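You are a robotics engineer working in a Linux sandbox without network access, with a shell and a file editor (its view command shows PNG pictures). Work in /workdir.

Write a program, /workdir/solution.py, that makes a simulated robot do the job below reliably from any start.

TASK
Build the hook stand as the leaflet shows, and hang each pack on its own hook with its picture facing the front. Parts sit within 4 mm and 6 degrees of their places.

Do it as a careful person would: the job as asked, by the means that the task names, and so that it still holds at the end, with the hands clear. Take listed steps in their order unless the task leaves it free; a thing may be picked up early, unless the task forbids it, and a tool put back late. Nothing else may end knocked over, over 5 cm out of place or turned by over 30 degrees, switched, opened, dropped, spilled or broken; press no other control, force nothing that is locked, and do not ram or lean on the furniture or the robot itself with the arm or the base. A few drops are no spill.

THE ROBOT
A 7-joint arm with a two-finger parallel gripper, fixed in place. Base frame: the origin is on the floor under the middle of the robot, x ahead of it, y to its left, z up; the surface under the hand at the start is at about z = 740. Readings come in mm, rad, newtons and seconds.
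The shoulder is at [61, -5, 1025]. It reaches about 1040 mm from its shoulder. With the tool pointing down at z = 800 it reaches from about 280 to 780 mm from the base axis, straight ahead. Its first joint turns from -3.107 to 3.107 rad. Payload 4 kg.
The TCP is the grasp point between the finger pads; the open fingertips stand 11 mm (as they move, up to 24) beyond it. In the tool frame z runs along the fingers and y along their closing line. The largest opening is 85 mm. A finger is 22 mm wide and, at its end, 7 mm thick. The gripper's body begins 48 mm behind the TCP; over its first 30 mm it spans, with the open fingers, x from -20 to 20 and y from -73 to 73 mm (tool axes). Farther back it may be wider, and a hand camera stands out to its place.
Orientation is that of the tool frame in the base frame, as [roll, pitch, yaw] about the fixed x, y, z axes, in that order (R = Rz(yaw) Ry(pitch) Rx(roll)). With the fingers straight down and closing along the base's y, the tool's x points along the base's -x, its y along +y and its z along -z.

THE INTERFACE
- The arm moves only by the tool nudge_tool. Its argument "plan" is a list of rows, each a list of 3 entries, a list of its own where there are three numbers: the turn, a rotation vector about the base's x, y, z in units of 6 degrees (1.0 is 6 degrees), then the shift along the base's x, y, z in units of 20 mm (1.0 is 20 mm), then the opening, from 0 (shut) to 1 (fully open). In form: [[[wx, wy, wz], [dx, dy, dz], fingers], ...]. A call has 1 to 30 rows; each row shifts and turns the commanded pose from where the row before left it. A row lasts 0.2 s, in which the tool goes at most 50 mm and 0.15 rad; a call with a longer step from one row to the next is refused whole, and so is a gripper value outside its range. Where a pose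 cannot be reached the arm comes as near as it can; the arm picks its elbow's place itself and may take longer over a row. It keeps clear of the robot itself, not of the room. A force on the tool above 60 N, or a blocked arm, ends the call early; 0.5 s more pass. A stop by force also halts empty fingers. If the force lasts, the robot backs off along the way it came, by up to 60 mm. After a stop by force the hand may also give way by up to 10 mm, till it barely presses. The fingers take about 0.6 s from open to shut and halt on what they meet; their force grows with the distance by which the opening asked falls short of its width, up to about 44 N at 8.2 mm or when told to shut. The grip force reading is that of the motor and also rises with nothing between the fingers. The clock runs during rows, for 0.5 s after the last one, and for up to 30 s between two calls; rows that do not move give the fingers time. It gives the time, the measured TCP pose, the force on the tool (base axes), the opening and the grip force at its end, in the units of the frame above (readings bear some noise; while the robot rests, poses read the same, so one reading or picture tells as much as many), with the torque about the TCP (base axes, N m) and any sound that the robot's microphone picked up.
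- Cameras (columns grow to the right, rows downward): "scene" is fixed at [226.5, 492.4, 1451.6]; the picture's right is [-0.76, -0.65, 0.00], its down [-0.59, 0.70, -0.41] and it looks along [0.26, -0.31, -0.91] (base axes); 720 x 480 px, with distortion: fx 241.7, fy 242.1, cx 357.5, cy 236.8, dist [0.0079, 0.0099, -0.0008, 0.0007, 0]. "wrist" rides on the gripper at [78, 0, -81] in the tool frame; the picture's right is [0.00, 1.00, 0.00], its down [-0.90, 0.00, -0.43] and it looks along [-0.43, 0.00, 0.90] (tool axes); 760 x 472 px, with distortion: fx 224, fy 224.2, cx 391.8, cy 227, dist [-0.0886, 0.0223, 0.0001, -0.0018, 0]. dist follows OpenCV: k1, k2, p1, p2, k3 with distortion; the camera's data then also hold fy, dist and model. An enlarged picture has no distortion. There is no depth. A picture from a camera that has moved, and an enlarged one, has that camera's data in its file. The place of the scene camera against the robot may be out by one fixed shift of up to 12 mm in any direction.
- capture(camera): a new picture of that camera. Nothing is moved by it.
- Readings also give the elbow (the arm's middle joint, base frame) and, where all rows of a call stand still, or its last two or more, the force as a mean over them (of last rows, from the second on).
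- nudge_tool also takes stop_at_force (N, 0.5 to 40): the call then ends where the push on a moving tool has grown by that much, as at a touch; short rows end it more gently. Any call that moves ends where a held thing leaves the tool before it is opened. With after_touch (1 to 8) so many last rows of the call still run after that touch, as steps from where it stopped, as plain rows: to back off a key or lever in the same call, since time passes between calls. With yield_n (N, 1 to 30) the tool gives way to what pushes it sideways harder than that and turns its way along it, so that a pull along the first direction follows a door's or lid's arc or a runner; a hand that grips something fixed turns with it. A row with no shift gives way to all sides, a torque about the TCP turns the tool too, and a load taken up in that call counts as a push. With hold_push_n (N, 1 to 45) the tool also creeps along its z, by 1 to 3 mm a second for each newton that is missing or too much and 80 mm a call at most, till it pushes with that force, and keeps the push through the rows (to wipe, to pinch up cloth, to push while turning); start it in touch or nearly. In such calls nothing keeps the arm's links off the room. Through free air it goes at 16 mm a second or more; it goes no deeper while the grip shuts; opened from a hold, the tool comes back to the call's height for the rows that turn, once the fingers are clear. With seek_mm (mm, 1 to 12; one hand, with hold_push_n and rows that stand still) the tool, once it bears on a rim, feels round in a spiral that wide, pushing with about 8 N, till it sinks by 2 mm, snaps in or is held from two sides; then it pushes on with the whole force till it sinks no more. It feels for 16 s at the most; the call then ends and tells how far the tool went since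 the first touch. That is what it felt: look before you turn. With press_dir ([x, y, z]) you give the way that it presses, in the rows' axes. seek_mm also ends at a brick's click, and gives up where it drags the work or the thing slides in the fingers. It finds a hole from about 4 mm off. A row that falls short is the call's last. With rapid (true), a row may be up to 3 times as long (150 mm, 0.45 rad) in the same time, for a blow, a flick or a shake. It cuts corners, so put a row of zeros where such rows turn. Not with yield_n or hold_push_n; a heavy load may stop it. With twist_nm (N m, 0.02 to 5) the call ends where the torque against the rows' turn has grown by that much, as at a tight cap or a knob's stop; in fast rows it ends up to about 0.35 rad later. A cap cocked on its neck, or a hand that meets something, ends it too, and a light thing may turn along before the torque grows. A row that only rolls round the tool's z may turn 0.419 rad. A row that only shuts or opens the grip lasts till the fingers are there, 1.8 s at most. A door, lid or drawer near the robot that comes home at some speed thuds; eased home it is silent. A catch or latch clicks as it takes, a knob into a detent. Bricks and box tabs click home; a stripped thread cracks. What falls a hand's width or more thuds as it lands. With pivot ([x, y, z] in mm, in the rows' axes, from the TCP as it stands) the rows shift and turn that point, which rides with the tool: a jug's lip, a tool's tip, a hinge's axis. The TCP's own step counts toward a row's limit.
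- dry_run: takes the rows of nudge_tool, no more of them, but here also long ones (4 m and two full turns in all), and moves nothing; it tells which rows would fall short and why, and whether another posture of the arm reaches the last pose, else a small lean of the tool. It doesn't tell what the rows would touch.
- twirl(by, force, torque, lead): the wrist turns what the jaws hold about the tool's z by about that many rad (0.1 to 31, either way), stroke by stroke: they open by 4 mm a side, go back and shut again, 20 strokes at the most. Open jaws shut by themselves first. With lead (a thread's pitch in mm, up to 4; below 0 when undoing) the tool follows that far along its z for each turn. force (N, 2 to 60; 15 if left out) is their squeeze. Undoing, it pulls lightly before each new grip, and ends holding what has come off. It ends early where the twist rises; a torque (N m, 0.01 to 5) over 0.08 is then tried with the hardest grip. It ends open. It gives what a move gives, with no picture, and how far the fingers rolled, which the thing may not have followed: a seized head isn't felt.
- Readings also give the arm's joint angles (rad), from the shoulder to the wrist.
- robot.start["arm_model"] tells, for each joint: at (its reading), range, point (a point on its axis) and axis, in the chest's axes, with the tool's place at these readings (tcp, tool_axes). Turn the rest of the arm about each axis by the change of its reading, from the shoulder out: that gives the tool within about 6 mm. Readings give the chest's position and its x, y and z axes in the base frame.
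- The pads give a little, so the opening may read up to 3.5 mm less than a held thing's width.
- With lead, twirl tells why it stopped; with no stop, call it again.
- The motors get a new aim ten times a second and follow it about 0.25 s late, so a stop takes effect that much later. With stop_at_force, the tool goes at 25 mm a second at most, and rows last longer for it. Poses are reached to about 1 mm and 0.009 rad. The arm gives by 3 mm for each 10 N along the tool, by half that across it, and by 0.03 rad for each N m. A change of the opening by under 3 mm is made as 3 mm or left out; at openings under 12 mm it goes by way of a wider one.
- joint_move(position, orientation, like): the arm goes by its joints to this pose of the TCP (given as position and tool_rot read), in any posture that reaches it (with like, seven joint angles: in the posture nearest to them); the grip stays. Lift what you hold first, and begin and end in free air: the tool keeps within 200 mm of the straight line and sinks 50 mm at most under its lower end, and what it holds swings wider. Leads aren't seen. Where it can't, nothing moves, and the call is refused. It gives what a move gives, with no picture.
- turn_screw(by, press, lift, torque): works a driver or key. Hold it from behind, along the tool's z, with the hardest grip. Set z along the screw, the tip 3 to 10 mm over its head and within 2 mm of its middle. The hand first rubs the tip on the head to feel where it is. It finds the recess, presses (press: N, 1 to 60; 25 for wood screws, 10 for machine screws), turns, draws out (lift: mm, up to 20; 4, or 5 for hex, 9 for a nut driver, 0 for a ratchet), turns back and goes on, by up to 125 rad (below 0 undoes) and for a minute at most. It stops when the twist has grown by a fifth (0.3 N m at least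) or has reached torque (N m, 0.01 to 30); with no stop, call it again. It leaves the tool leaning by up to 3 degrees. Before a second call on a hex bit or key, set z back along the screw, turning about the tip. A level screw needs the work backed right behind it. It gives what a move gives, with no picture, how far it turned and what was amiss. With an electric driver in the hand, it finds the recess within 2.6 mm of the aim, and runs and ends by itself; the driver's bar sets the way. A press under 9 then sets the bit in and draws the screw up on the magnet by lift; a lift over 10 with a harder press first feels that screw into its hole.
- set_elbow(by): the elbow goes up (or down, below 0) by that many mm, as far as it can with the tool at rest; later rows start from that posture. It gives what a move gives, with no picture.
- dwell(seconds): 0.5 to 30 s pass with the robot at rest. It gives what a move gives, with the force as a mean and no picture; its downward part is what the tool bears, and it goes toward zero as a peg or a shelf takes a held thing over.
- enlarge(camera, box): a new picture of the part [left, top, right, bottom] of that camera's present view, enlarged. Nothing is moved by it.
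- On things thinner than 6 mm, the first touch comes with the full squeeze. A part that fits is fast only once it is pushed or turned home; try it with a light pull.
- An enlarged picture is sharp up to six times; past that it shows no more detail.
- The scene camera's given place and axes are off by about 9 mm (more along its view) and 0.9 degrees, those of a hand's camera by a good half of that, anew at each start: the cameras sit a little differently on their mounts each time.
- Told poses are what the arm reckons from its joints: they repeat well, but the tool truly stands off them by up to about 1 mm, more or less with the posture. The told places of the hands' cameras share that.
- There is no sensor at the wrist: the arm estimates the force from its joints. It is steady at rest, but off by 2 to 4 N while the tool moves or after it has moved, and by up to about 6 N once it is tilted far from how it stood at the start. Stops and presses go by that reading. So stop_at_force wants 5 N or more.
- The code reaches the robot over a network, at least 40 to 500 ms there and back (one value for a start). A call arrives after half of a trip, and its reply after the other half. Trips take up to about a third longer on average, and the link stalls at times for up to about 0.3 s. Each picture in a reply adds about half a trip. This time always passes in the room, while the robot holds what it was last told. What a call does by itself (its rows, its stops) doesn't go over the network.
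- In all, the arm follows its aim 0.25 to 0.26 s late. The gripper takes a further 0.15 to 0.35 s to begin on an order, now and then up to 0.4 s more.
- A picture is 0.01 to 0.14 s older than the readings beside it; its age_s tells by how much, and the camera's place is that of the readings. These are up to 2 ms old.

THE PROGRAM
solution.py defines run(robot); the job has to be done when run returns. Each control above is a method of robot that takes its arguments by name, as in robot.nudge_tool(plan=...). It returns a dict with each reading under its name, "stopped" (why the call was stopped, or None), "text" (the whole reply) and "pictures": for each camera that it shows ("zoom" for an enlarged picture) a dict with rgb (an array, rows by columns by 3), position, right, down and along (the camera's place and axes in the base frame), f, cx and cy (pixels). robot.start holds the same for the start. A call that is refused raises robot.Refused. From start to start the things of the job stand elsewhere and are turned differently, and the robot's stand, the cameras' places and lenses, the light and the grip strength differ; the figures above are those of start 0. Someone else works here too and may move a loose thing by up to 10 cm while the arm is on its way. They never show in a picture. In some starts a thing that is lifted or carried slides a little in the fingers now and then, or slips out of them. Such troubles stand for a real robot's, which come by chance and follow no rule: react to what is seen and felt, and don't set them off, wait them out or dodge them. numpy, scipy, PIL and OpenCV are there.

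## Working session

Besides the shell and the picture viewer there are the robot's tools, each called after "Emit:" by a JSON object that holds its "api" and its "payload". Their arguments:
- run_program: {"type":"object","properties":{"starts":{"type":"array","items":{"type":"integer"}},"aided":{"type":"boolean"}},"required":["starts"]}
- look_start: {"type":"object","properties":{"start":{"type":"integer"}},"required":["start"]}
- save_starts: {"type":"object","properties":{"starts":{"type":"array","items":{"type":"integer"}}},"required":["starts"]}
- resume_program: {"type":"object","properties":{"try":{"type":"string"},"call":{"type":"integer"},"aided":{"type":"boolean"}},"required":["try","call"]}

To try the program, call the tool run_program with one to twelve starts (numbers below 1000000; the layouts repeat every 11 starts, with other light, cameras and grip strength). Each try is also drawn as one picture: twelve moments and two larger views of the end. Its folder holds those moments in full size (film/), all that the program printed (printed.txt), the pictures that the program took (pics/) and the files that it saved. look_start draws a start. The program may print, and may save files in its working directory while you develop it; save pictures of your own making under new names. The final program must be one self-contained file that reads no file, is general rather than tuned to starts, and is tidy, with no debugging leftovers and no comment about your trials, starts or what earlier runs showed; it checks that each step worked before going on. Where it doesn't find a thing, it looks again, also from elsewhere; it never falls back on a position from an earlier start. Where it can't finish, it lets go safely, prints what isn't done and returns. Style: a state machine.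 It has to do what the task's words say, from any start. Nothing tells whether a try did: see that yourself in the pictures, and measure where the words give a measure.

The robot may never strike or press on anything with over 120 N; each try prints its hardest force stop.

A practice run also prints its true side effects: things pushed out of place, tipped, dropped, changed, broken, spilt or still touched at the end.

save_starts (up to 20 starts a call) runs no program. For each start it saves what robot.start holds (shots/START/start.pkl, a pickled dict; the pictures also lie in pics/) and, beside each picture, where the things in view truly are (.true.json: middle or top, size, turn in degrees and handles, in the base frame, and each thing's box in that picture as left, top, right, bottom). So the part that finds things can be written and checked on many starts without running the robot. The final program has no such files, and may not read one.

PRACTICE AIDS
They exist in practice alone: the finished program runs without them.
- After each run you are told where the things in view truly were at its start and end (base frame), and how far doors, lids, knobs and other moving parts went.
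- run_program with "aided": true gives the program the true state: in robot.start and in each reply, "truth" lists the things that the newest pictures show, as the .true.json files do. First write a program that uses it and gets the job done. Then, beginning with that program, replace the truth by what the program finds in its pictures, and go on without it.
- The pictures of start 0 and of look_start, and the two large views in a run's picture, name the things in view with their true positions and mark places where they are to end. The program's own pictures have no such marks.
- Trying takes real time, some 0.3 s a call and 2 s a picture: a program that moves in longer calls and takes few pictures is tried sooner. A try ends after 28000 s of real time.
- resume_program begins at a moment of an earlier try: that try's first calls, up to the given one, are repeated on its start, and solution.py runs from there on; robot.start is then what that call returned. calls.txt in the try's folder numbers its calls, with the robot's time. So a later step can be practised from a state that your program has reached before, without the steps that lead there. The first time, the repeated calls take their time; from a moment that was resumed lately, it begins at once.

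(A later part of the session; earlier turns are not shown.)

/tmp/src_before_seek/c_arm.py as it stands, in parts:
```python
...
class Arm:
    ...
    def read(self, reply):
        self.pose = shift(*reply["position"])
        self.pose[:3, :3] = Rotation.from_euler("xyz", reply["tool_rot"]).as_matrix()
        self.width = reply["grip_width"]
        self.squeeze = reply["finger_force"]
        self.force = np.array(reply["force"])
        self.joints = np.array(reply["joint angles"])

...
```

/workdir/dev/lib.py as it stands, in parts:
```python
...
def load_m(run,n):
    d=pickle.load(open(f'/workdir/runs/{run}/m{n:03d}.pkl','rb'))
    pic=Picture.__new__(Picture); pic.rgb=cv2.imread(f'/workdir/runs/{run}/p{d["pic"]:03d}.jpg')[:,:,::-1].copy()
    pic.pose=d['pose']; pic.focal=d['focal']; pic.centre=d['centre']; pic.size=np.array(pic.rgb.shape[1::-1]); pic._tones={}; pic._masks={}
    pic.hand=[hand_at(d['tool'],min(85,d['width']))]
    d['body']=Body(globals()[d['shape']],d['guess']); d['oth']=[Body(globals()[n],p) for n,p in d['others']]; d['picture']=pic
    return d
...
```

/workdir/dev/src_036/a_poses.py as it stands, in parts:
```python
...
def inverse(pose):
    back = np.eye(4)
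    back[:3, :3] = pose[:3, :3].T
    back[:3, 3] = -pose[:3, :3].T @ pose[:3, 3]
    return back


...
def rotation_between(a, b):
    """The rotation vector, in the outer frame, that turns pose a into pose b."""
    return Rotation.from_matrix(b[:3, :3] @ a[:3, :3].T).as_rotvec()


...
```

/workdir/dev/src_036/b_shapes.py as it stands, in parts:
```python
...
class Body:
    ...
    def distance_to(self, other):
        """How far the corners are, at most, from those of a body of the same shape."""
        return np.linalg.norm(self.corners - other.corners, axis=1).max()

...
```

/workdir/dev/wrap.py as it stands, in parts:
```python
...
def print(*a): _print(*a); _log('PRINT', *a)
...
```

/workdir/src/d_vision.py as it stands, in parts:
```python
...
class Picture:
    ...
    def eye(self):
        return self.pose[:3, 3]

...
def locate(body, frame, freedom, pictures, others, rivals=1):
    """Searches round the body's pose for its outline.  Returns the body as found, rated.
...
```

Emit:
{"api": "run_program", "payload": {"starts": [88,79,80,81], "aided": true}}

```text
start 88: the program ran to its end; ended at 961 s after 400 calls; force stops 0; side effects: none; picture: runs/039_start88/film.png
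truly, at the start (base frame, mm): stand foot middle [270.0, 477.0, 761.0], turned -41.0 degrees; square post middle [457.0, 374.0, 823.0], turned -27.0 degrees; square post middle [435.0, 331.0, 823.0], turned -27.0 degrees; crossbar middle [169.0, 376.0, 752.0], turned -66.0 degrees; loop hook middle [399.0, 291.0, 771.0], turned -117.0 degrees; bag clip pack middle [57.0, 543.0, 792.0], turned -35.0 degrees; loop hook middle [373.0, 239.0, 771.0], turned -117.0 degrees; jar label pack middle [194.0, 655.0, 792.0], turned -50.0 degrees; loop hook middle [347.0, 188.0, 771.0], turned -117.0 degrees; drying sachet pack middle [68.0, 605.0, 792.0], turned -51.0 degrees
truly, at the end (base frame, mm): stand foot middle [270.0, 477.0, 761.0], turned -41.0 degrees; square post middle [380.0, 428.0, 827.0], turned 49.0 degrees; square post middle [206.0, 578.0, 827.0], turned 49.0 degrees; crossbar middle [292.0, 503.0, 895.0], turned 139.0 degrees; loop hook middle [218.0, 526.0, 887.0], turned -41.0 degrees; bag clip pack middle [218.0, 527.0, 836.0], turned -41.0 degrees; loop hook middle [328.0, 432.0, 887.0], turned -41.0 degrees; jar label pack middle [273.0, 479.0, 836.0], turned -41.0 degrees; loop hook middle [272.0, 480.0, 887.0], turned -41.0 degrees; drying sachet pack middle [327.0, 433.0, 836.0], turned -40.0 degrees
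truly, parts that move: yellow mailer right lid wing turns from 90 (shut) to 0 (open) degrees: 0 at the start, 0 to 0 on the way, 0 at the end; yellow mailer right inner wall turns from 90 (shut) to 0 (open) degrees: 0 at the start, 0 to 0 on the way, 0 at the end; yellow mailer right back ear turns from 90 (shut) to 0 (open) degrees: 0 at the start, 0 to 0 on the way, 0 at the end; yellow mailer right wall top turns from 90 (shut) to 0 (open) degrees: 0 at the start, 0 to 0 on the way, 0 at the end; yellow mailer right outer wall turns from 90 (shut) to 0 (open) degrees: 0 at the start, 0 to 0 on the way, 0 at the end
INSERT: cannot make out the crossbar in the fingers
INSERT: cannot make out the crossbar in the fingers
INSERT: cannot make out the crossbar in the fingers
FORCED blue pack at 0.70 from [180.5 483.5 916.3]
CARRY: the blue pack has left the fingers
SEEK: cannot tell which way the blue pack faces
The stand is complete.

start 79: the program ran to its end; ended at 606 s after 249 calls; force stops 0; side effects: none; picture: runs/039_start79/film.png
truly, at the start (base frame, mm): stand foot middle [411.0, 487.0, 761.0], turned -42.0 degrees; square post middle [691.0, 392.0, 823.0], turned -44.0 degrees; square post middle [657.0, 357.0, 823.0], turned -44.0 degrees; crossbar middle [244.0, 417.0, 752.0], turned -46.0 degrees; loop hook middle [612.0, 329.0, 771.0], turned -134.0 degrees; bag clip pack middle [252.0, 619.0, 792.0], turned 140.0 degrees; loop hook middle [572.0, 287.0, 771.0], turned -134.0 degrees; jar label pack middle [324.0, 668.0, 792.0], turned -47.0 degrees; loop hook middle [532.0, 245.0, 771.0], turned -134.0 degrees; drying sachet pack middle [231.0, 571.0, 792.0], turned -57.0 degrees; sale flash middle [740.0, 146.0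, 783.0], turned -45.0 degrees; hook block middle [613.0, 311.0, 762.0], turned -134.0 degrees; top rail middle [709.0, 58.0, 751.0], turned -45.0 degrees
truly, at the end (base frame, mm): stand foot middle [411.0, 487.0, 761.0], turned -42.0 degrees; square post middle [520.0, 436.0, 827.0], turned 49.0 degrees; square post middle [348.0, 589.0, 827.0], turned 49.0 degrees; crossbar middle [433.0, 513.0, 895.0], turned 139.0 degrees; loop hook middle [412.0, 490.0, 887.0], turned -41.0 degrees; bag clip pack middle [358.0, 536.0, 836.0], turned -41.0 degrees; loop hook middle [467.0, 441.0, 887.0], turned -41.0 degrees; jar label pack middle [412.0, 489.0, 836.0], turned -42.0 degrees; loop hook middle [359.0, 537.0, 887.0], turned -41.0 degrees; drying sachet pack middle [467.0, 441.0, 836.0], turned -42.0 degrees
The stand is complete.

start 80: the program ran to its end; ended at 720 s after 317 calls; force stops 0; side effects: none; picture: runs/039_start80/film.png
truly, at the start (base frame, mm): stand foot middle [460.0, 511.0, 761.0], turned 145.0 degrees; square post middle [673.0, 322.0, 823.0], turned -56.0 degrees; square post middle [633.0, 295.0, 823.0], turned -56.0 degrees; crossbar middle [309.0, 375.0, 752.0], turned -41.0 degrees; loop hook middle [582.0, 277.0, 771.0], turned -146.0 degrees; bag clip pack middle [202.0, 590.0, 792.0], turned -68.0 degrees; loop hook middle [534.0, 245.0, 771.0], turned -146.0 degrees; jar label pack middle [279.0, 615.0, 792.0], turned -25.0 degrees; loop hook middle [486.0, 213.0, 771.0], turned -146.0 degrees; drying sachet pack middle [266.0, 523.0, 792.0], turned -61.0 degrees; snack box middle [40.0, 684.0, 750.0], turned 48.0 degrees
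truly, at the end (base frame, mm): stand foot middle [452.0, 500.0, 761.0], turned 145.0 degrees; square post middle [338.0, 538.0, 827.0], turned -125.0 degrees; square post middle [525.0, 405.0, 827.0], turned -125.0 degrees; crossbar middle [432.0, 472.0, 895.0], turned -35.0 degrees; loop hook middle [391.0, 538.0, 887.0], turned 145.0 degrees; bag clip pack middle [509.0, 458.0, 836.0], turned 145.0 degrees; loop hook middle [508.0, 456.0, 887.0], turned 145.0 degrees; jar label pack middle [451.0, 499.0, 836.0], turned 145.0 degrees; loop hook middle [450.0, 497.0, 887.0], turned 145.0 degrees; drying sachet pack middle [392.0, 541.0, 836.0], turned 145.0 degrees
truly, parts that move: yellow mailer right inner wall turns from 90 (shut) to 0 (open) degrees: 0 at the start, 0 to 0 on the way, 0 at the end; yellow mailer right back ear turns from 90 (shut) to 0 (open) degrees: 0 at the start, 0 to 0 on the way, 0 at the end; yellow mailer right lid wing turns from 90 (shut) to 0 (open) degrees: 0 at the start, 0 to 0 on the way, 0 at the end
FORCED post 2 at 0.89 from [336.7 537.2 919.3]
CARRY: the post 2 has left the fingers
FORCED hook 2 at 0.71 from [519.3 431.5 950.9]
CARRY: the hook 2 has left the fingers
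The stand is complete.

start 81: the program ran to its end; ended at 1285 s after 481 calls; force stops 0; side effects: none; picture: runs/039_start81/film.png
truly, at the start (base frame, mm): stand foot middle [376.0, 526.0, 761.0], turned -137.0 degrees; square post middle [591.0, 492.0, 823.0], turned -54.0 degrees; square post middle [552.0, 464.0, 823.0], turned -54.0 degrees; crossbar middle [99.0, 615.0, 752.0], turned 145.0 degrees; loop hook middle [503.0, 444.0, 771.0], turned -144.0 degrees; bag clip pack middle [320.0, 768.0, 792.0], turned 21.0 degrees; loop hook middle [456.0, 409.0, 771.0], turned -144.0 degrees; jar label pack middle [295.0, 668.0, 792.0], turned -29.0 degrees; loop hook middle [409.0, 375.0, 771.0], turned -144.0 degrees; drying sachet pack middle [110.0, 719.0, 792.0], turned -44.0 degrees; hook block middle [501.0, 425.0, 762.0], turned -144.0 degrees
truly, at the end (base frame, mm): stand foot middle [376.0, 526.0, 761.0], turned -137.0 degrees; square post middle [484.0, 578.0, 827.0], turned -47.0 degrees; square post middle [314.0, 423.0, 827.0], turned -47.0 degrees; crossbar middle [399.0, 501.0, 895.0], turned -137.0 degrees; loop hook middle [432.0, 573.0, 887.0], turned -137.0 degrees; bag clip pack middle [429.0, 575.0, 836.0], turned -137.0 degrees; loop hook middle [325.0, 474.0, 887.0], turned -137.0 degrees; jar label pack middle [377.0, 524.0, 836.0], turned -137.0 degrees; loop hook middle [379.0, 524.0, 887.0], turned -137.0 degrees; drying sachet pack middle [323.0, 477.0, 836.0], turned -137.0 degrees
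truly, parts that move: yellow mailer right inner wall turns from 90 (shut) to 0 (open) degrees: 0 at the start, 0 to 0 on the way, 0 at the end; yellow mailer right wall top turns from 90 (shut) to 0 (open) degrees: 0 at the start, 0 to 0 on the way, 0 at the end; yellow mailer right back ear turns from 90 (shut) to 0 (open) degrees: 0 at the start, 0 to 0 on the way, 0 at the end; yellow mailer right lid wing turns from 90 (shut) to 0 (open) degrees: 0 at the start, 0 to 0 on the way, 0 at the end
FORCED post 1 at 0.52 from [ 466.2  527.6 1009.4]
CARRY: the post 1 has left the fingers
INSERT: the post 1 did not go in
FORCED crossbar at 0.90 from [398.9 500.8 947.4]
CARRY: the crossbar has left the fingers
FORCED green pack at 0.21 from [299.8 603.4 987.1]
CARRY: the green pack has left the fingers
VERIFY: the green pack is not as it was put
The stand is complete.
```

```bash
cd /workdir && grep -v '^   #' runs/039_start88/log.txt | grep -v cpu | grep -v '^ w' | cut -c1-200 | sed -n 1,150p
```

```text
CALIBRATE 
  place [ 80.1  -0.3 -78.1]
FIND_FOOT 
SURVEY 
   TRUE [('stand foo', [270, 477, 761], -41, 0), ('square po', [457, 374, 823], -27, 0), ('square po', [435, 331, 823], -27, 0), ('crossbar', [169, 376, 752], -66, 0), ('loop hook', [399, 291, 771], -
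   [('foot', [269.0, 479.0, 761.0], -41), ('hook block', [406.0, 276.0, 762.0], -117), ('crossbar', [169.0, 377.0, 753.0], 114), ('blue pack', [57.0, 544.0, 792.0], 146), ('green pack', [194.0, 657.0,
CHOOSE 
  plan post 1 slot 0 lean 0 cost 0.0 w15 open 37/37 
APPROACH post 1
 m3 post 1 r0.95 v169 f942 d[1.1 0.  0.5] [ 0.1 -0.5 -0.3] at[434.8 331.9 823.5]
      err[-0.2  0.9  0.5] tilt 0.5/0 yaw -117/-27
GRIP post 1
 m4 post 1 r0.75 v148 f636 d[ 0.  -0.2 -1. ] [-0.2  1.2  0. ] at[435.1 331.5 822.2]
      err[ 0.1  0.5 -0.8] tilt 0.8/0 yaw -117/-27
CARRY post 1
  route high
INSERT post 1
 m10 post 1 r0.86 v230 f628 d[-0.   0.1  0.2] [ 0.1 -0.2  0. ] at[204.8 580.3 869. ]
      err[-0.2  0.3 -1. ] tilt 0.2/1 yaw -41/49
 m11 foot r0.91 v1340 f523 d[ 2.2 -0.9 -0. ] [ 0.  0. -0.] at[270.4 476.9 761. ]
      err[ 0.4 -0.1  0. ] tilt 0.0/0 yaw -41/-41
 m12 post 1 r0.78 v195 f628 d[-0.7  0.  -0.5] [ 0.1  1.3 -0. ] at[205.6 579.3 825.9]
      err[-0.4  1.3 -1.1] tilt 1.3/0 yaw -41/49
RELEASE post 1
VERIFY post 1
 m13 post 1 r0.97 v170 f925 d[-1.4  0.6  1.7] [ 0.1  0.1 -0.2] at[205.2 579.7 828.7]
      err[-0.8  1.7  1.7] tilt 0.1/0 yaw -41/49
CHOOSE post 1
  plan post 2 slot 1 lean 0 cost 0.0 w15 open 37/37 
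APPROACH post 2
 m15 post 2 r0.96 v170 f942 d[1.  0.4 1.2] [ 0.1 -0.4 -0.2] at[456.9 374.6 824.2]
      err[-0.1  0.6  1.2] tilt 0.4/0 yaw -117/-27
GRIP post 2
 m16 post 2 r0.81 v194 f636 d[-0.5 -0.4 -1.1] [-0.5  0.9  0.1] at[456.9 374.3 822.7]
      err[-0.1  0.3 -0.3] tilt 0.5/0 yaw -117/-27
CARRY post 2
  route high
INSERT post 2
 m20 post 2 r0.86 v231 f632 d[ 0.5  0.3 -0.8] [0.3 0.4 0. ] at[381.7 428.3 867.8]
      err[ 0.7  0.3 -1.2] tilt 0.5/1 yaw -41/49
 m21 foot r0.95 v1708 f400 d[-0.6  0.3 -0. ] [ 0.  -0.  -0.1] at[270.1 477.5 761. ]
      err[0.1 0.5 0. ] tilt 0.0/0 yaw -41/-41
 m22 post 2 r0.79 v194 f629 d[-1.3  0.   0.2] [0.  0.9 0. ] at[379.7 430.1 826.4]
      err[-0.3  1.1 -0.6] tilt 0.9/1 yaw -40/49
RELEASE post 2
VERIFY post 2
 m23 post 2 r0.97 v174 f916 d[-0.3  0.3  1.8] [ 0.1 -0.2 -0.2] at[380.1 429.6 828.8]
      err[-0.9  1.6  1.8] tilt 0.2/0 yaw -41/49
CHOOSE post 2
  plan crossbar slot 0 lean 0 cost 0.0 w8 open 30/30 
APPROACH crossbar
 m26 crossbar r0.94 v639 f281 d[-0.3  0.7 -0. ] [ 0.  0. -0.] at[168.4 376.2 752.6]
      err[-0.6  0.2  0.6] tilt 0.0/0 yaw 114/-66
GRIP crossbar
 m27 crossbar r0.38 v528 f214 d[-9.4  0.2 -1. ] [-0.1 -1.9 -0.3] at[172.5 367.2 751.3]
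      err[-18.5  42.2  -1.7] tilt 1.9/0 yaw 113/-67
 m28 crossbar r0.49 v412 f205 d[-37.9   2.5 -17.9] [  2.5 -17.9  -0.7] at[183.8 337.2 733.8]
      err[ -7.2  12.2 -19.2] tilt 18.1/0 yaw 113/-67
CARRY crossbar
  route [195, 195, 195, 195, 195, 195, 195, 195, 195, 195, 195, 195, 195, 195, 195, 195, 195, 195, 195, 195, 195, 195]
INSERT crossbar
 m30 crossbar r0.57 v414 f214 d[12.9  0.3  2.1] [-0.1 -3.3  0.3] at[302.6 496.  927.4]
      err[ 51.6 -43.    1.4] tilt 3.1/0 yaw -40/139
 m31 crossbar r0.43 v489 f205 d[-30.4   0.2   3.2] [  0.  -10.1  -0.1] at[268.4 525.1 928.4]
      err[ 17.4 -13.9   2.4] tilt 9.9/0 yaw -41/139
PRINT INSERT: cannot make out the crossbar in the fingers
SURVEY crossbar
   TRUE [('stand foo', [270, 477, 761], -41, 0), ('square po', [381, 428, 827], 49, 0), ('square po', [206, 578, 827], 49, 0), ('crossbar', [364, 240, 1247], -142, 10), ('loop hook', [399, 291, 771], 
   [('foot', [270.0, 478.0, 761.0], -41), ('hook block', [406.0, 276.0, 762.0], -117), ('crossbar', [407.0, 274.0, 1257.0], 38), ('blue pack', [57.0, 544.0, 792.0], 146), ('green pack', [194.0, 657.0,
CHOOSE crossbar
  plan crossbar slot 0 lean 0 cost 0.0 w8 open 0/30 
CARRY crossbar
  route [481, 459, 437, 415, 394, 373, 351, 330, 308, 286, 264, 241, 218, 195]
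INSERT crossbar
 m33 crossbar r0.55 v451 f214 d[10.3  0.2 -0.4] [-0.  -2.7  0.3] at[300.7 497.4 925.5]
      err[ 48.7 -41.6  -0.5] tilt 2.7/0 yaw -40/139
 m34 crossbar r0.48 v559 f205 d[-30.4  -0.9   5. ] [ -2.9 -11.    0.1] at[268.1 524.7 930.7]
      err[ 16.1 -14.3   4.7] tilt 11.4/0 yaw -40/139
PRINT INSERT: cannot make out the crossbar in the fingers
SURVEY crossbar
   TRUE [('stand foo', [270, 477, 761], -41, 0), ('square po', [381, 428, 827], 49, 0), ('square po', [206, 578, 827], 49, 0), ('crossbar', [364, 240, 1246], -142, 10), ('loop hook', [399, 291, 771], 
   [('foot', [270.0, 478.0, 761.0], -41), ('hook block', [406.0, 276.0, 762.0], -117), ('crossbar', [407.0, 275.0, 1255.0], 38), ('blue pack', [57.0, 544.0, 792.0], 146), ('green pack', [194.0, 657.0,
CHOOSE crossbar
  plan crossbar slot 0 lean 0 cost 0.0 w8 open 0/30 
CARRY crossbar
  route [481, 459, 437, 415, 394, 372, 351, 329, 308, 286, 264, 241, 218, 195]
INSERT crossbar
 m36 crossbar r0.53 v451 f214 d[10.3  0.1 -0.4] [-0.1 -2.7  0. ] at[300.5 497.6 924.8]
      err[ 48.5 -41.4  -0.2] tilt 2.9/0 yaw -41/139
 m37 crossbar r0.43 v489 f205 d[-30.5   0.2   2.6] [  0.  -10.1  -0.1] at[268.6 525.5 927.5]
      err[ 16.6 -13.5   2.5] tilt 10.2/0 yaw -41/139
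PRINT INSERT: cannot make out the crossbar in the fingers
SURVEY crossbar
   TRUE [('stand foo', [270, 477, 761], -41, 0), ('square po', [381, 428, 827], 49, 0), ('square po', [206, 578, 827], 49, 0), ('crossbar', [364, 241, 1246], -142, 10), ('loop hook', [399, 291, 771], 
   [('foot', [270.0, 478.0, 761.0], -41), ('hook block', [406.0, 276.0, 762.0], -117), ('crossbar', [407.0, 275.0, 1256.0], 38), ('blue pack', [57.0, 544.0, 792.0], 146), ('green pack', [194.0, 657.0,
CHOOSE crossbar
UNLOAD crossbar
SURVEY crossbar
   TRUE [('stand foo', [270, 477, 761], -41, 0), ('square po', [381, 428, 827], 49, 0), ('square po', [206, 578, 827], 49, 0), ('crossbar', [341, 266, 770], -142, 98), ('loop hook', [399, 291, 771], -
   [('foot', [270.0, 478.0, 761.0], -41), ('hook block', [406.0, 276.0, 762.0], -117), ('blue pack', [57.0, 544.0, 792.0], 146), ('green pack', [194.0, 657.0, 792.0], 130), ('purple pack', [68.0, 607.
CHOOSE crossbar
SEEK crossbar
 seek38 crossbar spot [374.1 293.  775. ] n3 r0.87 at [341.7 267.5 769.3] tilt 95 [([341.0, 266.0, 770.0], 98)]
CHOOSE crossbar
REVIEW purple pack
 m39 post 2 r0.93 v132 f969 d[0.  0.4 1.3] [0.1 0.1 0.2] at[380.5 429.5 828.3]
      err[-0.5  1.5  1.3] tilt 0.1/0 yaw -40/49
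CHOOSE post 2
REVIEW purple pack
 m40 post 1 r0.92 v141 f979 d[0.1 0.4 1.7] [ 0.2 -0.   0.1] at[205.9 579.2 828.7]
      err[-0.1  1.2  1.7] tilt 0.2/0 yaw -40/49
CHOOSE post 1
  plan crossbar slot None lean 90 cost 195.0 w24.2 open 46.2/46.2 spot [286.1 291.8 867. ] up [-1.  0.  0.]
APPROACH crossbar
 m43 crossbar r0.78 v460 f308 d[0.8 0.1 0.2] [-0.  0. -0.] at[341.  267.2 769.3]
      err[ 0.   1.2 -0.7] tilt 84.7/98 yaw -141/-142
GRIP crossbar
 m44 crossbar r0.90 v296 f212 d[-1.6  1.6  0.2] [ 0.5 -0.4 -0.2] at[341.6 267.8 770.7]
      err[0.6 0.8 0.7] tilt 84.3/97 yaw -142/-142
CARRY crossbar
  route [45, 48, 50, 52, 52, 52, 51, 50, 48, 46, 45, 45, 45, 45, 45, 45, 45, 45, 45, 45, 45]
SET_DOWN crossbar
 m45 crossbar r0.90 v295 f212 d[ 0.2 -0.   0.1] [ 0.9  0.2 -0.2] at[297.9 295.8 892.2]
      err[-1.1  0.8  0.2] tilt 89.9/90 yaw -55/-59
RELEASE crossbar
VERIFY crossbar
 m46 crossbar r0.85 v459 f307 d[0.  0.7 0.4] [ 1.1 -0.  -0. ] at[298.  296.9 867. ]
      err[-1.   1.9  0. ] tilt 90.0/90 yaw -38/-69
CHOOSE crossbar
  plan crossbar slot 0 lean 45 cost 58.5 w8 open 30/30 
APPROACH crossbar
 m52 crossbar r0.90 v853 f285 d[-0.   0.5  0.7] [-0.9  0.  -0. ] at[298.9 296.5 867. ]
      err[-0.1  1.5  0. ] tilt 90.0/90 yaw 141/-69
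GRIP crossbar
 m53 crossbar r0.86 v482 f244 d[-0.2 -0.  -0.8] [0.  0.1 0.1] at[298.3 296.8 866.8]
      err[-0.7  0.8 -0.2] tilt 90.0/90 yaw -113/-102
CARRY crossbar
  route high
INSERT crossbar
 m57 crossbar r0.89 v477 f244 d[ 0.3 -0.1  0.5] [-0.1 -0.2 -0. ] at[292.9 504.  927. ]
      err[-0.1 -0.   1. ] tilt 0.4/0 yaw -41/139
 m58 foot r0.93 v1126 f385 d[-0.  -0.1 -0. ] [0.  0.  0.1] at[270.  477.5 761. ]
      err[0.  0.5 0. ] tilt 0.0/0 yaw -41/-41
 m59 crossbar r0.89 v482 f244 d[-0.3  0.  -1. ] [0.  0.3 0. ] at[293.1 504.7 894.3]
      err[ 0.1  0.7 -0.7] tilt 0.5/0 yaw -41/139
RELEASE crossbar
VERIFY crossbar
 m60 crossbar r0.91 v852 f284 d[ 0.3 -0.2  0.1] [-1.3  0.1 -0.1] at[293.1 503.9 894.7]
      err[ 0.1 -0.1  0.7] tilt 1.3/0 yaw -41/139
CHOOSE crossbar
```

```bash
cd /workdir && cat dev/lib.py; python3 -c "
import cv2, numpy as np
ims=[cv2.imread(f'runs/039_start88/m{n:03d}.jpg') for n in (26,27,30,31)]
ims=[cv2.resize(i,(760,472)) for i in ims]
cv2.imwrite('v/a.jpg', np.vstack([np.hstack(ims[:2]),np.hstack(ims[2:])]))
"; grep -n -A14 'APPROACH crossbar' runs/039_start88/log.txt | head -24 | cut -c1-170
```

```text
import pickle,sys,time,glob
_src=''.join(open(f).read() for f in sorted(glob.glob('/workdir/src/*.py')))
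exec(compile(_src,'all','exec'))
np.set_printoptions(precision=2,suppress=True,linewidth=180)
def tpose(t,off=(0,0,0)):
    return shift(t['centre'][0],t['centre'][1],t['foot_top_z'][0])@turn(Z_AXIS,t['yaw'])@shift(*off)
def yaw_of(p): return math.degrees(math.atan2(p[1,0],p[0,0]))
def overlay(pic,bodies,others=()):
    im=pic.rgb[:,:,::-1].copy()
    for b in bodies:
        for u in [u for o in outlines(b,[pic],[x for x in list(bodies)+list(others) if x is not b],4000) for u in o.pixels]: cv2.circle(im,(int(round(u[0]*8)),int(round(u[1]*8))),6,(255,255,0),-1,8,3)
    return im
def sheet(ims,cols,sc,out='a'):
    ims=[cv2.resize(i,(int(760*sc),int(473*sc)),interpolation=cv2.INTER_AREA) for i in ims]
    while len(ims)%cols: ims.append(ims[0]*0)
    cv2.imwrite(f'/workdir/v/{out}.jpg',np.vstack([np.hstack(ims[i:i+cols]) for i in range(0,len(ims),cols)]),[1,92])

def load_m(run,n):
    d=pickle.load(open(f'/workdir/runs/{run}/m{n:03d}.pkl','rb'))
    pic=Picture.__new__(Picture); pic.rgb=cv2.imread(f'/workdir/runs/{run}/p{d["pic"]:03d}.jpg')[:,:,::-1].copy()
    pic.pose=d['pose']; pic.focal=d['focal']; pic.centre=d['centre']; pic.size=np.array(pic.rgb.shape[1::-1]); pic._tones={}; pic._masks={}
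    pic.hand=[hand_at(d['tool'],min(85,d['width']))]
    d['body']=Body(globals()[d['shape']],d['guess']); d['oth']=[Body(globals()[n],p) for n,p in d['others']]; d['picture']=pic
    return d
def remeasure(run,ns,show=True,cols=3,sc=0.62):
    ims=[]
    for n in ns:
        d=load_m(run,n); t0=time.time(); f=locate(d['body'],d['frame'],d['freedom'],[d['picture']],d['oth']); e=inverse(d['guess'])@f.pose
        print(n,d['name'],f'old {d["rating"]:.2f} new {f.rating:.2f} v{f.on_view:.0f}',e[:3,3].round(1),np.degrees(rotation_between(np.eye(4),e)).round(1),f.middle.round(1),f'{time.time()-t0:.2f}s')
        ims.append(overlay(d['picture'],[f],d['oth']))
    if show: sheet(ims,cols,sc)
def unpack(d,mount=np.eye(4)):
    p=Picture.__new__(Picture); p.rgb=cv2.imdecode(d['rgb'],1); p.pose=d['pose']@mount; p.focal=d['focal']; p.centre=d['centre']; p.size=np.array(p.rgb.shape[1::-1]); p._tones={}; p._masks={}
    p.hand=[hand_at(d['tool'],min(85,d['width']))]; return p
import json
def _told(j):
    T=shift(*j['position']); T[:3,:3]=Rotation.from_matrix(np.transpose([j['right'],j['down'],j['along']])).as_matrix(); return T
def _zooms(run): return sorted(glob.glob(f'/workdir/runs/{run}/pics/*_zoom.json'))
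def _file(run,call):
    calls=[int(l.split()[0]) for l in open(f'/workdir/runs/{run}/calls.txt') if 'enlarge' in l]; return _zooms(run)[calls.index(call)]
def mount_of(run):
    f=sorted(glob.glob(f'/workdir/runs/{run}/survey*.pkl'),key=lambda s:int(s.split('survey')[-1][:-4]))[0]; n=int(f.split('survey')[-1][:-4])
    p=pickle.load(open(f,'rb'))['pics'][-1]; j=json.load(open(_file(run,n))); assert abs(j['f']-p['focal'])<0.1
    return inverse(_told(j))@p['pose'], inverse(p['tool'])@p['pose']
def load_pic(run,n,width=85):
    m,place=mount_of(run); f=_file(run,n); j=json.load(open(f))
    j['rgb']=cv2.imread(f[:-4]+'png')[:,:,::-1].copy(); pose=_told(j)@m
    return Picture(j,pose,[hand_at(pose@inverse(place),width)])
def load_survey(run,n):
    D=pickle.load(open(f'/workdir/runs/{run}/survey{n}.pkl','rb')); B=Bench(); names={t.name:t for t in B.things}
    for name,pose,holder,slot in D['bodies']:
        t=names[name]; t.pose=pose; t.holder=names.get(holder); t.slot=slot; t.home=t.holder is B.foot
    B.leaflets=[Body(LEAFLET,p) for p in D['leaflets']]; B.white=D['white']; B.view=TopView([unpack(p) for p in D['pics']],D['white']); B.truth=D['truth']
    return B
92:APPROACH crossbar
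93-   #52 t116 nudge n9 gNone p[169.2 376.  959.2] F[ 0.4 -0.6 -0.3] w29.9 f0.1 dq0.18 e72 
94- w24 foot r0.92 v2093 f412 d[-0.4  0.7 -0. ] [-0. -0.  0.] at[270.2 478.3 761. ]
95- w25 crossbar r0.90 v496 f412 d[-0.   0.5  0. ] [ 0. -0.  0.] at[168.5 376.6 752.6]
96-   #54 t122 nudge n8 g15 p[169.5 376.1 837.7] F[ 0.8  0.1 -2. ] w29.9 f0.1 dq0.13 e42 
97- m26 crossbar r0.94 v639 f281 d[-0.3  0.7 -0. ] [ 0.  0. -0.] at[168.4 376.2 752.6]
98-      err[-0.6  0.2  0.6] tilt 0.0/0 yaw 114/-66
99-GRIP crossbar
100-   #56 t124 nudge n1 gNone p[168.2 376.3 837.5] F[ 0.6  0.4 -1. ] w29.9 f0.1 dq0.13 e42 
101-   #57 t128 nudge n11 g10 p[168.7 376.1 767. ] F[ 1.3 -0.9 -0.1] w29.9 f0.1 dq0.14 e17 
102-   #58 t129 nudge n2 gNone p[168.7 376.2 767.2] F[-0.3 -1.9  1.4] w7.9 f31.9 dq0.14 e17 
103- m27 crossbar r0.38 v528 f214 d[-9.4  0.2 -1. ] [-0.1 -1.9 -0.3] at[172.5 367.2 751.3]
104-      err[-18.5  42.2  -1.7] tilt 1.9/0 yaw 113/-67
105- m28 crossbar r0.49 v412 f205 d[-37.9   2.5 -17.9] [  2.5 -17.9  -0.7] at[183.8 337.2 733.8]
106-      err[ -7.2  12.2 -19.2] tilt 18.1/0 yaw 113/-67
--
204:APPROACH crossbar
205-   #125 t328 nudge n30 gNone p[340.6 364.9 962.4] F[-0.3  0.5 -1.6] w46.4 f0.0 dq0.33 e51 
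206-   #126 t331 nudge n13 gNone p[337.2 273.6 961.7] F[ 0.5 -1.4 -0.7] w46.4 f0.0 dq0.56 e50 
207- w41 hook block r0.87 v493 f412 d[ 0.4  0.2 -0. ] [-0.   0.  -0.1] at[406.2 275.4 762.5]
208- w42 crossbar r0.77 v745 f412 d[ 0.8  0.  -1. ] [ 0.  -0.3  0. ] at[341.8 266.3 769.3]
209-   #128 t338 nudge n8 g15 p[336.2 273.4 849.7] F[-0.7 -0.6 -0.6] w46.4 f0.0 dq0.54 e83 
210- m43 crossbar r0.78 v460 f308 d[0.8 0.1 0.2] [-0.  0. -0.] at[341.  267.2 769.3]
211-      err[ 0.   1.2 -0.7] tilt 84.7/98 yaw -141/-142
```

View /workdir/v/a.jpg

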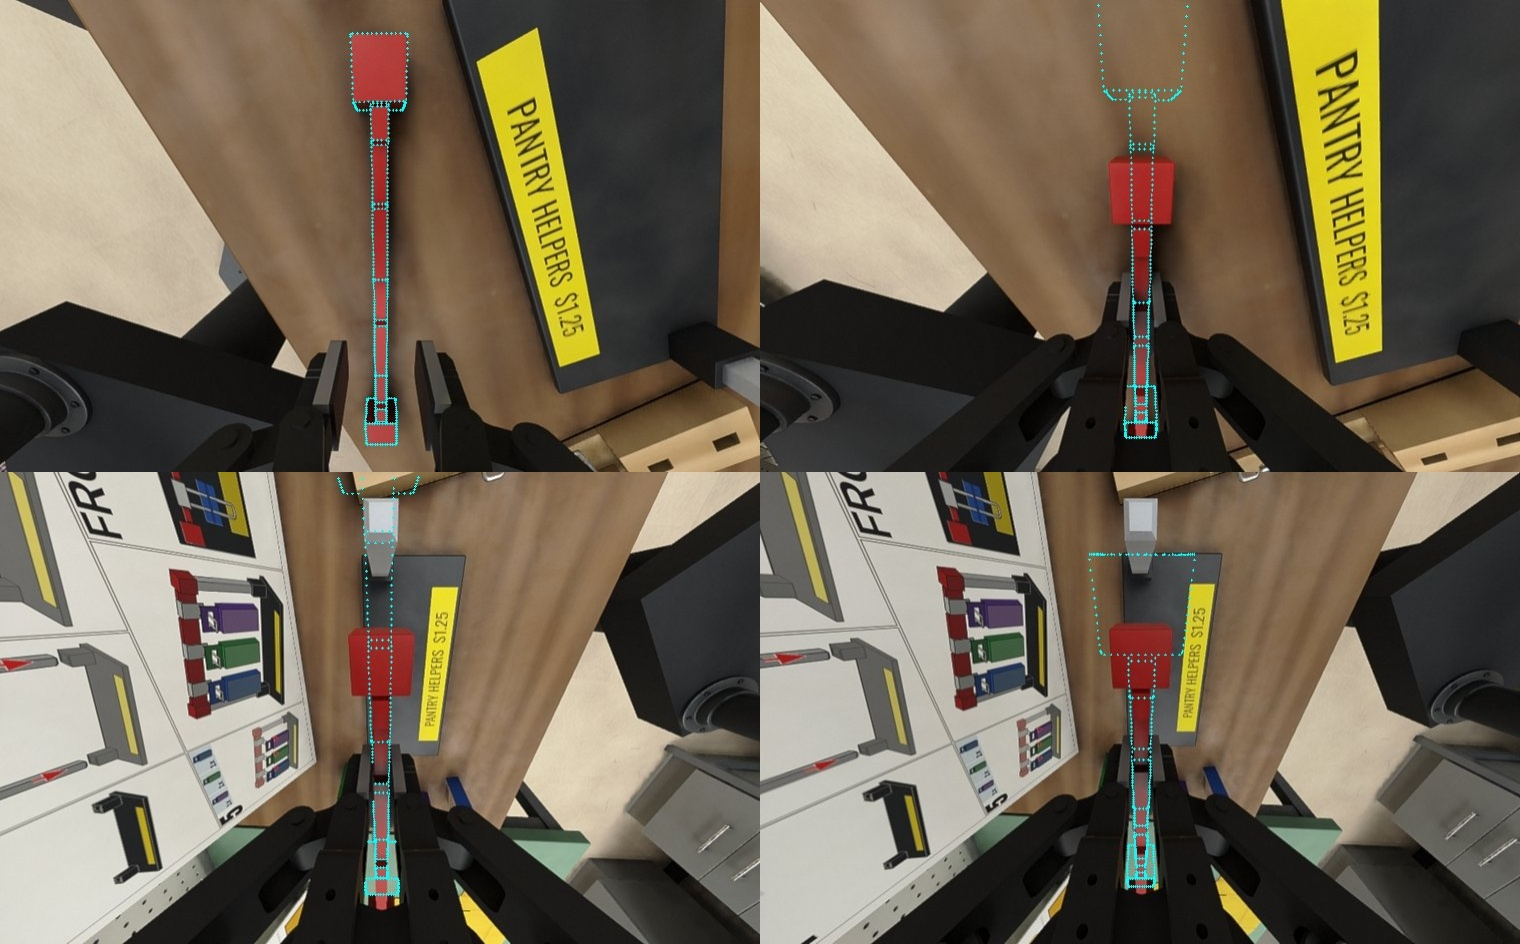

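```bash
cd /workdir && export OMP_NUM_THREADS=1 && cat > dev/t50.py <<'E'
exec(open('/workdir/dev/lib.py').read())
def chain(d,freedoms):
    best=thing=d['body']
    for fr in freedoms:
        f=locate(best,d['frame'],fr,[d['picture']],d['oth'],rivals=6)
        if best is thing or f.merit>best.merit+0.13*min(f.distance_to(best),8): best=f
    return best
for n in (27,28,30,31,33,34,36,37):
    d=load_m('039_start88',n)
    for frs in ([(95,1,4,0.5,3,0.5),(5,2,5,4,5,4)],[(95,1,45,0.5,3,0.5),(5,2,5,4,5,4)]):
        t0=time.time(); f=chain(d,frs); e=inverse(d['guess'])@f.pose
        print(n,frs[0],f'{f.rating:.2f} v{f.on_view:.0f}',e[:3,3].round(1),np.degrees(rotation_between(np.eye(4),e)).round(1),(f.middle-d['truth']['centre']).round(1),f'{time.time()-t0:.1f}s')
E
python3 dev/t50.py
```

```text
27 (95, 1, 4, 0.5, 3, 0.5) 0.86 v458 [-55.6   0.3   0.2] [ 0.1 -0.  -0.1] [-0.2  0.2 -0.5] 0.3s
27 (95, 1, 45, 0.5, 3, 0.5) 0.86 v458 [-55.5   0.3   0.2] [ 0.1 -0.  -0.1] [-0.2  0.2 -0.5] 0.3s
28 (95, 1, 4, 0.5, 3, 0.5) 0.86 v455 [-55.6   0.4   0.2] [ 0.2  0.1 -0.1] [-0.2  0.2 -0.5] 0.3s
28 (95, 1, 45, 0.5, 3, 0.5) 0.86 v455 [-55.6   0.4   0.2] [ 0.3  0.  -0.1] [-0.2  0.2 -0.5] 0.3s
30 (95, 1, 4, 0.5, 3, 0.5) 0.83 v560 [-55.4  -0.9   0.4] [-2.6  0.1 -0. ] [-0.2  0.4 -0. ] 0.3s
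30 (95, 1, 45, 0.5, 3, 0.5) 0.83 v560 [-55.4  -0.9   0.4] [-2.6  0.  -0. ] [-0.2  0.4 -0. ] 0.3s
31 (95, 1, 4, 0.5, 3, 0.5) 0.83 v551 [-55.4  -0.9   0.4] [-2.6  0.1 -0.1] [-0.1  0.5 -0.1] 0.3s
31 (95, 1, 45, 0.5, 3, 0.5) 0.84 v455 [-55.4   0.2   0.4] [ 0.   0.1 -0. ] [ 0.1  0.9 -0. ] 0.3s
33 (95, 1, 4, 0.5, 3, 0.5) 0.84 v462 [-55.5   0.1   0.3] [-0.   0.1 -0. ] [-0.9  0.7  0.2] 0.3s
33 (95, 1, 45, 0.5, 3, 0.5) 0.84 v462 [-55.5   0.1   0.3] [-0.   0.1 -0. ] [-0.9  0.7  0.2] 0.3s
34 (95, 1, 4, 0.5, 3, 0.5) 0.85 v546 [-55.3   1.2   0.5] [ 2.4  0.1 -0. ] [-0.4  1.   0.4] 0.3s
34 (95, 1, 45, 0.5, 3, 0.5) 0.85 v546 [-55.3   1.2   0.5] [ 2.4  0.1 -0. ] [-0.4  1.   0.4] 0.3s
36 (95, 1, 4, 0.5, 3, 0.5) 0.84 v462 [-55.5   0.1   0.2] [ 0.   0.1 -0. ] [-0.7  1.4  0.3] 0.3s
36 (95, 1, 45, 0.5, 3, 0.5) 0.84 v462 [-55.5   0.1   0.2] [-0.  0. -0.] [-0.7  1.4  0.3] 0.3s
37 (95, 1, 4, 0.5, 3, 0.5) 0.85 v462 [-55.4   0.2   0.4] [ 0.   0.1 -0. ] [-0.5  1.4  0.5] 0.3s
37 (95, 1, 45, 0.5, 3, 0.5) 0.85 v462 [-55.4   0.2   0.4] [-0.   0.1 -0. ] [-0.5  1.4  0.5] 0.3s
```

```bash
cd /workdir && python3 dev/brief.py 039_start88 039_start81 039_start80 | grep -v cpu | cut -c1-190 | head -120
```

```text
===== 039_start88
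[GRIP crossbar]  m27 crossbar r0.38 v528 f214 d[-9.4 0.2 -1. ] [-0.1 -1.9 -0.3] err[-18.5 42.2 -1.7] tilt 1.9/0 yaw 113/-67
[GRIP crossbar]  m28 crossbar r0.49 v412 f205 d[-37.9 2.5 -17.9] [ 2.5 -17.9 -0.7] err[ -7.2 12.2 -19.2] tilt 18.1/0 yaw 113/-67
[INSERT crossbar]  m30 crossbar r0.57 v414 f214 d[12.9 0.3 2.1] [-0.1 -3.3 0.3] err[ 51.6 -43. 1.4] tilt 3.1/0 yaw -40/139
[INSERT crossbar]  m31 crossbar r0.43 v489 f205 d[-30.4 0.2 3.2] [ 0. -10.1 -0.1] err[ 17.4 -13.9 2.4] tilt 9.9/0 yaw -41/139
[INSERT crossbar] PRINT INSERT: cannot make out the crossbar in the fingers
[INSERT crossbar]  m33 crossbar r0.55 v451 f214 d[10.3 0.2 -0.4] [-0. -2.7 0.3] err[ 48.7 -41.6 -0.5] tilt 2.7/0 yaw -40/139
[INSERT crossbar]  m34 crossbar r0.48 v559 f205 d[-30.4 -0.9 5. ] [ -2.9 -11. 0.1] err[ 16.1 -14.3 4.7] tilt 11.4/0 yaw -40/139
[INSERT crossbar] PRINT INSERT: cannot make out the crossbar in the fingers
[INSERT crossbar]  m36 crossbar r0.53 v451 f214 d[10.3 0.1 -0.4] [-0.1 -2.7 0. ] err[ 48.5 -41.4 -0.2] tilt 2.9/0 yaw -41/139
[INSERT crossbar]  m37 crossbar r0.43 v489 f205 d[-30.5 0.2 2.6] [ 0. -10.1 -0.1] err[ 16.6 -13.5 2.5] tilt 10.2/0 yaw -41/139
[INSERT crossbar] PRINT INSERT: cannot make out the crossbar in the fingers
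[UNLOAD crossbar]  #105 t253 nudge n15 g6 p[405. 273. 812.1] F[-0.6 -0.8 -0.9] w7.9 f32.1 dq0.26 e12 stopped in row 6: the force on the tool changed by as much as was asked
[SEEK crossbar]  seek38 crossbar spot [374.1 293. 775. ] n3 r0.87 at [341.7 267.5 769.3] tilt 95 [([341.0, 266.0, 770.0], 98)]
[CHOOSE post 1]  plan crossbar slot None lean 90 cost 195.0 w24.2 open 46.2/46.2 spot [286.1 291.8 867. ] up [-1. 0. 0.]
[CARRY crossbar]  #135 t353 nudge n24 gNone p[290.8 312.8 884.7] F[ 1.6 -0.1 -2.1] w25.2 f31.5 dq1.26 e25 
[SET_DOWN crossbar]  #140 t363 nudge n14 g6 p[291.5 313.1 840.7] F[1.4 0.2 0.3] w25.2 f31.6 dq0.12 e20 stopped in row 12: the force on the tool changed by as much as was asked
[INSERT hook 1]  m84 hook 1 r0.79 v291 f895 d[-1.1 0.4 -1.2] [-0.3 -0. 0.1] err[-0.7 2.9 -1.2] tilt 0.1/0 yaw -41/-41
[CARRY blue pack]  #268 t635 nudge n17 gNone p[181.7 484.7 953.9] F[-1.4 -0.5 0.6] w54.0 f0.1 dq0.06 e69 heard: thud
[CARRY blue pack] PRINT FORCED blue pack at 0.70 from [180.5 483.5 916.3]
[CARRY blue pack] PRINT CARRY: the blue pack has left the fingers
[SEEK blue pack]  seek108 blue pack spot [ 96.6 415.4 748. ] n3 r0.89 at [124.2 438.7 750.5] tilt 90 [([125.0, 438.0, 751.0], 90)]
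[SEEK blue pack] PRINT SEEK: cannot tell which way the blue pack faces
[CHOOSE hook 1]  plan blue pack slot None lean 60 cost 75.0 w46 open 68/68 spot [212.8 347.9 740. ] up [0. 0. 1.]
[SET_DOWN blue pack]  #331 t808 nudge n14 g6 p[223.7 333. 806. ] F[-2.2 -0.1 -1.4] w45.7 f8.5 dq0.80 e29 stopped in row 12: the force on the tool changed by as much as was asked
[REVIEW purple pack]  m147 purple pack r0.82 v382 f709 d[-0.9 5.3 0.9] [2.1 0.2 0.1] err[0.4 1.2 1.6] tilt 2.0/1 yaw -40/-40
[PARK] PRINT The stand is complete.
END ba(-72,4,96 y0 t1) cr(-0,34,155 y0 t3) dr(72,4,96 y1 t1) ja(1,3,96 y0 t1) lo(-0,4,147 y0 t5) lo(-71,3,147 y0 t5) lo(73,4,147 y0 t5) sq(-115,34,87 y0 t0) sq(115,35,87 y0 t0)
===== 039_start81
[CARRY post 1]  #23 t56 nudge n15 gNone p[ 464.9 526.7 1076. ] F[ 0.3 0.3 -0.9] w23.0 f0.0 dq0.26 e21 heard: thud
[CARRY post 1] PRINT FORCED post 1 at 0.52 from [ 466.2 527.6 1009.4]
[CARRY post 1] PRINT CARRY: the post 1 has left the fingers
[SEEK post 1]  seek3 post 1 spot [520.9 545.7 748. ] n3 r0.81 at [523.8 544.5 747.7] tilt 90 [([524.0, 545.0, 747.0], 90)]
[CHOOSE post 1]  plan push slot None post 1 [538.4 573.2 770.8] [504.9 515.2 770.8] [ 0.1 0.6 -0.8]
[PUSH post 1]  #41 t139 nudge n5 gNone p[530.6 529.3 962.8] F[-2. 1.2 -1.6] w5.1 f0.1 dq1.28 e42 
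[SEEK post 1]  seek4 post 1 spot [536.3 510.3 748. ] n3 r0.81 at [528.3 515.7 747.7] tilt 90 [([528.0, 516.0, 747.0], 90)]
[CHOOSE post 1]  plan hook 1 slot None lean 10 cost 13.0 w13.6 open 35.6/35.6 spot [253.2 585. 772.7] up [0. 0.1 1. ]
[SET_DOWN hook 1]  #78 t276 nudge n14 g6 p[251.1 584.2 778.6] F[-0.6 0. -0.3] w13.4 f21.7 dq0.17 e62 stopped in row 12: the force on the tool changed by as much as was asked
[CHOOSE hook 1]  plan post 1 slot None lean 90 cost 90.0 w15 open 29/37 spot [286.2 561.1 747.5] up [-1. 0. 0.]
[INSERT post 1]  #135 t414 nudge n11 g14.0 p[329.5 406.6 925.4] F[0.3 0.7 1.3] w15.4 f22.1 dq0.28 e70 stopped in row 5: the force on the tool changed by as much as was asked
[INSERT post 1] PRINT INSERT: the post 1 did not go in
[CARRY crossbar]  #154 t458 nudge n26 gNone p[399.3 500.9 963.1] F[0.4 1.6 0.3] w15.7 f0.1 dq0.20 e65 heard: thud
[CARRY crossbar] PRINT FORCED crossbar at 0.90 from [398.9 500.8 947.4]
[CARRY crossbar] PRINT CARRY: the crossbar has left the fingers
[SEEK crossbar]  seek52 crossbar spot [398.4 501.1 894.6] n3 r0.82 at [382.5 557.2 762.1] tilt 93 [([383.0, 557.0, 763.0], 90)]
[CHOOSE post 1]  plan crossbar slot None lean 90 cost 135.0 w24.2 open 46.2/46.2 spot [184.4 679.6 867. ] up [-1. 0. 0.]
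[GRIP hook 3]  m75 hook 3 r0.69 v236 f856 d[ 0.1 0.4 -1.2] [-0.6 -0.3 0.5] err[-0.5 -2.3 -1.8] tilt 2.4/2 yaw -143/-143
[GRIP hook 2]  m87 hook 2 r0.69 v249 f856 d[ 0. -0.1 0.8] [-0.3 -0. 0.2] err[ 0.1 -0.1 0.7] tilt 1.9/1 yaw -143/-143
[INSERT hook 2]  m91 hook 2 r0.80 v261 f851 d[-1.6 0.2 3.5] [ 0.1 0.6 -0.1] err[1.5 0.7 4. ] tilt 0.6/2 yaw -137/-137
[CARRY green pack]  #290 t793 nudge n14 gNone p[ 299.3 602.2 1013.1] F[-1.3 0.7 -0.3] w54.1 f0.1 dq0.21 e56 heard: thud
[CARRY green pack] PRINT FORCED green pack at 0.21 from [299.8 603.4 987.1]
[CARRY green pack] PRINT CARRY: the green pack has left the fingers
[SEEK green pack]  seek115 green pack spot [209.4 625.6 775. ] n3 r0.89 at [202.7 624.6 762.1] tilt 90 [([203.0, 625.0, 763.0], 90)]
[CHOOSE hook 1]  plan green pack slot None lean 60 cost 60.0 w21.8 open 43.8/43.8 spot [352. 348.9 740. ] up [0. 0. 1.]
[VERIFY green pack] PRINT VERIFY: the green pack is not as it was put
[CHOOSE purple pack]  plan blue pack slot None lean 30 cost 30.0 w46 open 68/68 spot [241.5 629.4 740. ] up [0. 0. 1.]
[PARK] PRINT The stand is complete.
END ba(-72,0,96 y0 t1) cr(0,34,155 y0 t3) dr(72,-0,96 y0 t1) ja(1,2,96 y0 t1) lo(-1,4,147 y0 t5) lo(-73,4,147 y0 t5) lo(73,3,147 y0 t5) sq(-114,36,87 y0 t0) sq(116,33,87 y0 t180)
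===== 039_start80
[CARRY post 2] PRINT FORCED post 2 at 0.89 from [336.7 537.2 919.3]
[CARRY post 2] PRINT CARRY: the post 2 has left the fingers
[SEEK post 2]  seek20 post 2 spot [338.6 539. 800. ] n3 r0.84 at [337.6 537.9 827.7] tilt 0 [([337.0, 538.0, 827.0], 0)]
[CARRY hook 2]  #141 t304 nudge n19 gNone p[511.5 402.8 973.3] F[ 0.3 0.2 -0.2] w21.5 f0.0 dq0.21 e60 heard: thud
[CARRY hook 2] PRINT FORCED hook 2 at 0.71 from [519.3 431.5 950.9]
[CARRY hook 2] PRINT CARRY: the hook 2 has left the fingers
[SEEK hook 2]  seek43 hook 2 spot [513.8 346.9 760. ] n3 r0.76 at [512.1 331. 752.4] tilt 90 [([512.0, 330.0, 752.0], 90)]
[INSERT hook 2]  m50 hook 2 r0.79 v197 f972 d[-1. 0.1 -4.9] [-0.1 3.2 -0.4] err[ 0.4 -2.2 -6. ] tilt 3.4/1 yaw 145/145
[INSERT hook 2]  m53 hook 2 r0.81 v193 f1017 d[0.1 0.1 1.5] [-0.2 -1.6 0.2] err[-0.5 -1.3 -4.5] tilt 1.7/2 yaw 145/145
[CHOOSE blue pack]  plan green pack slot None lean 0 cost 0.0 w46 open 68/68 spot [443.7 288.5 740. ] up [0. 0. 1.]
[PARK] PRINT The stand is complete.
END ba(-71,2,96 y0 t1) cr(0,34,155 y0 t3) dr(73,1,96 y0 t1) ja(0,1,96 y0 t1) lo(-0,4,147 y0 t5) lo(-71,4,147 y0 t5) lo(72,4,147 y0 t5) sq(-114,36,87 y0 t0) sq(115,34,87 y0 t0)
```

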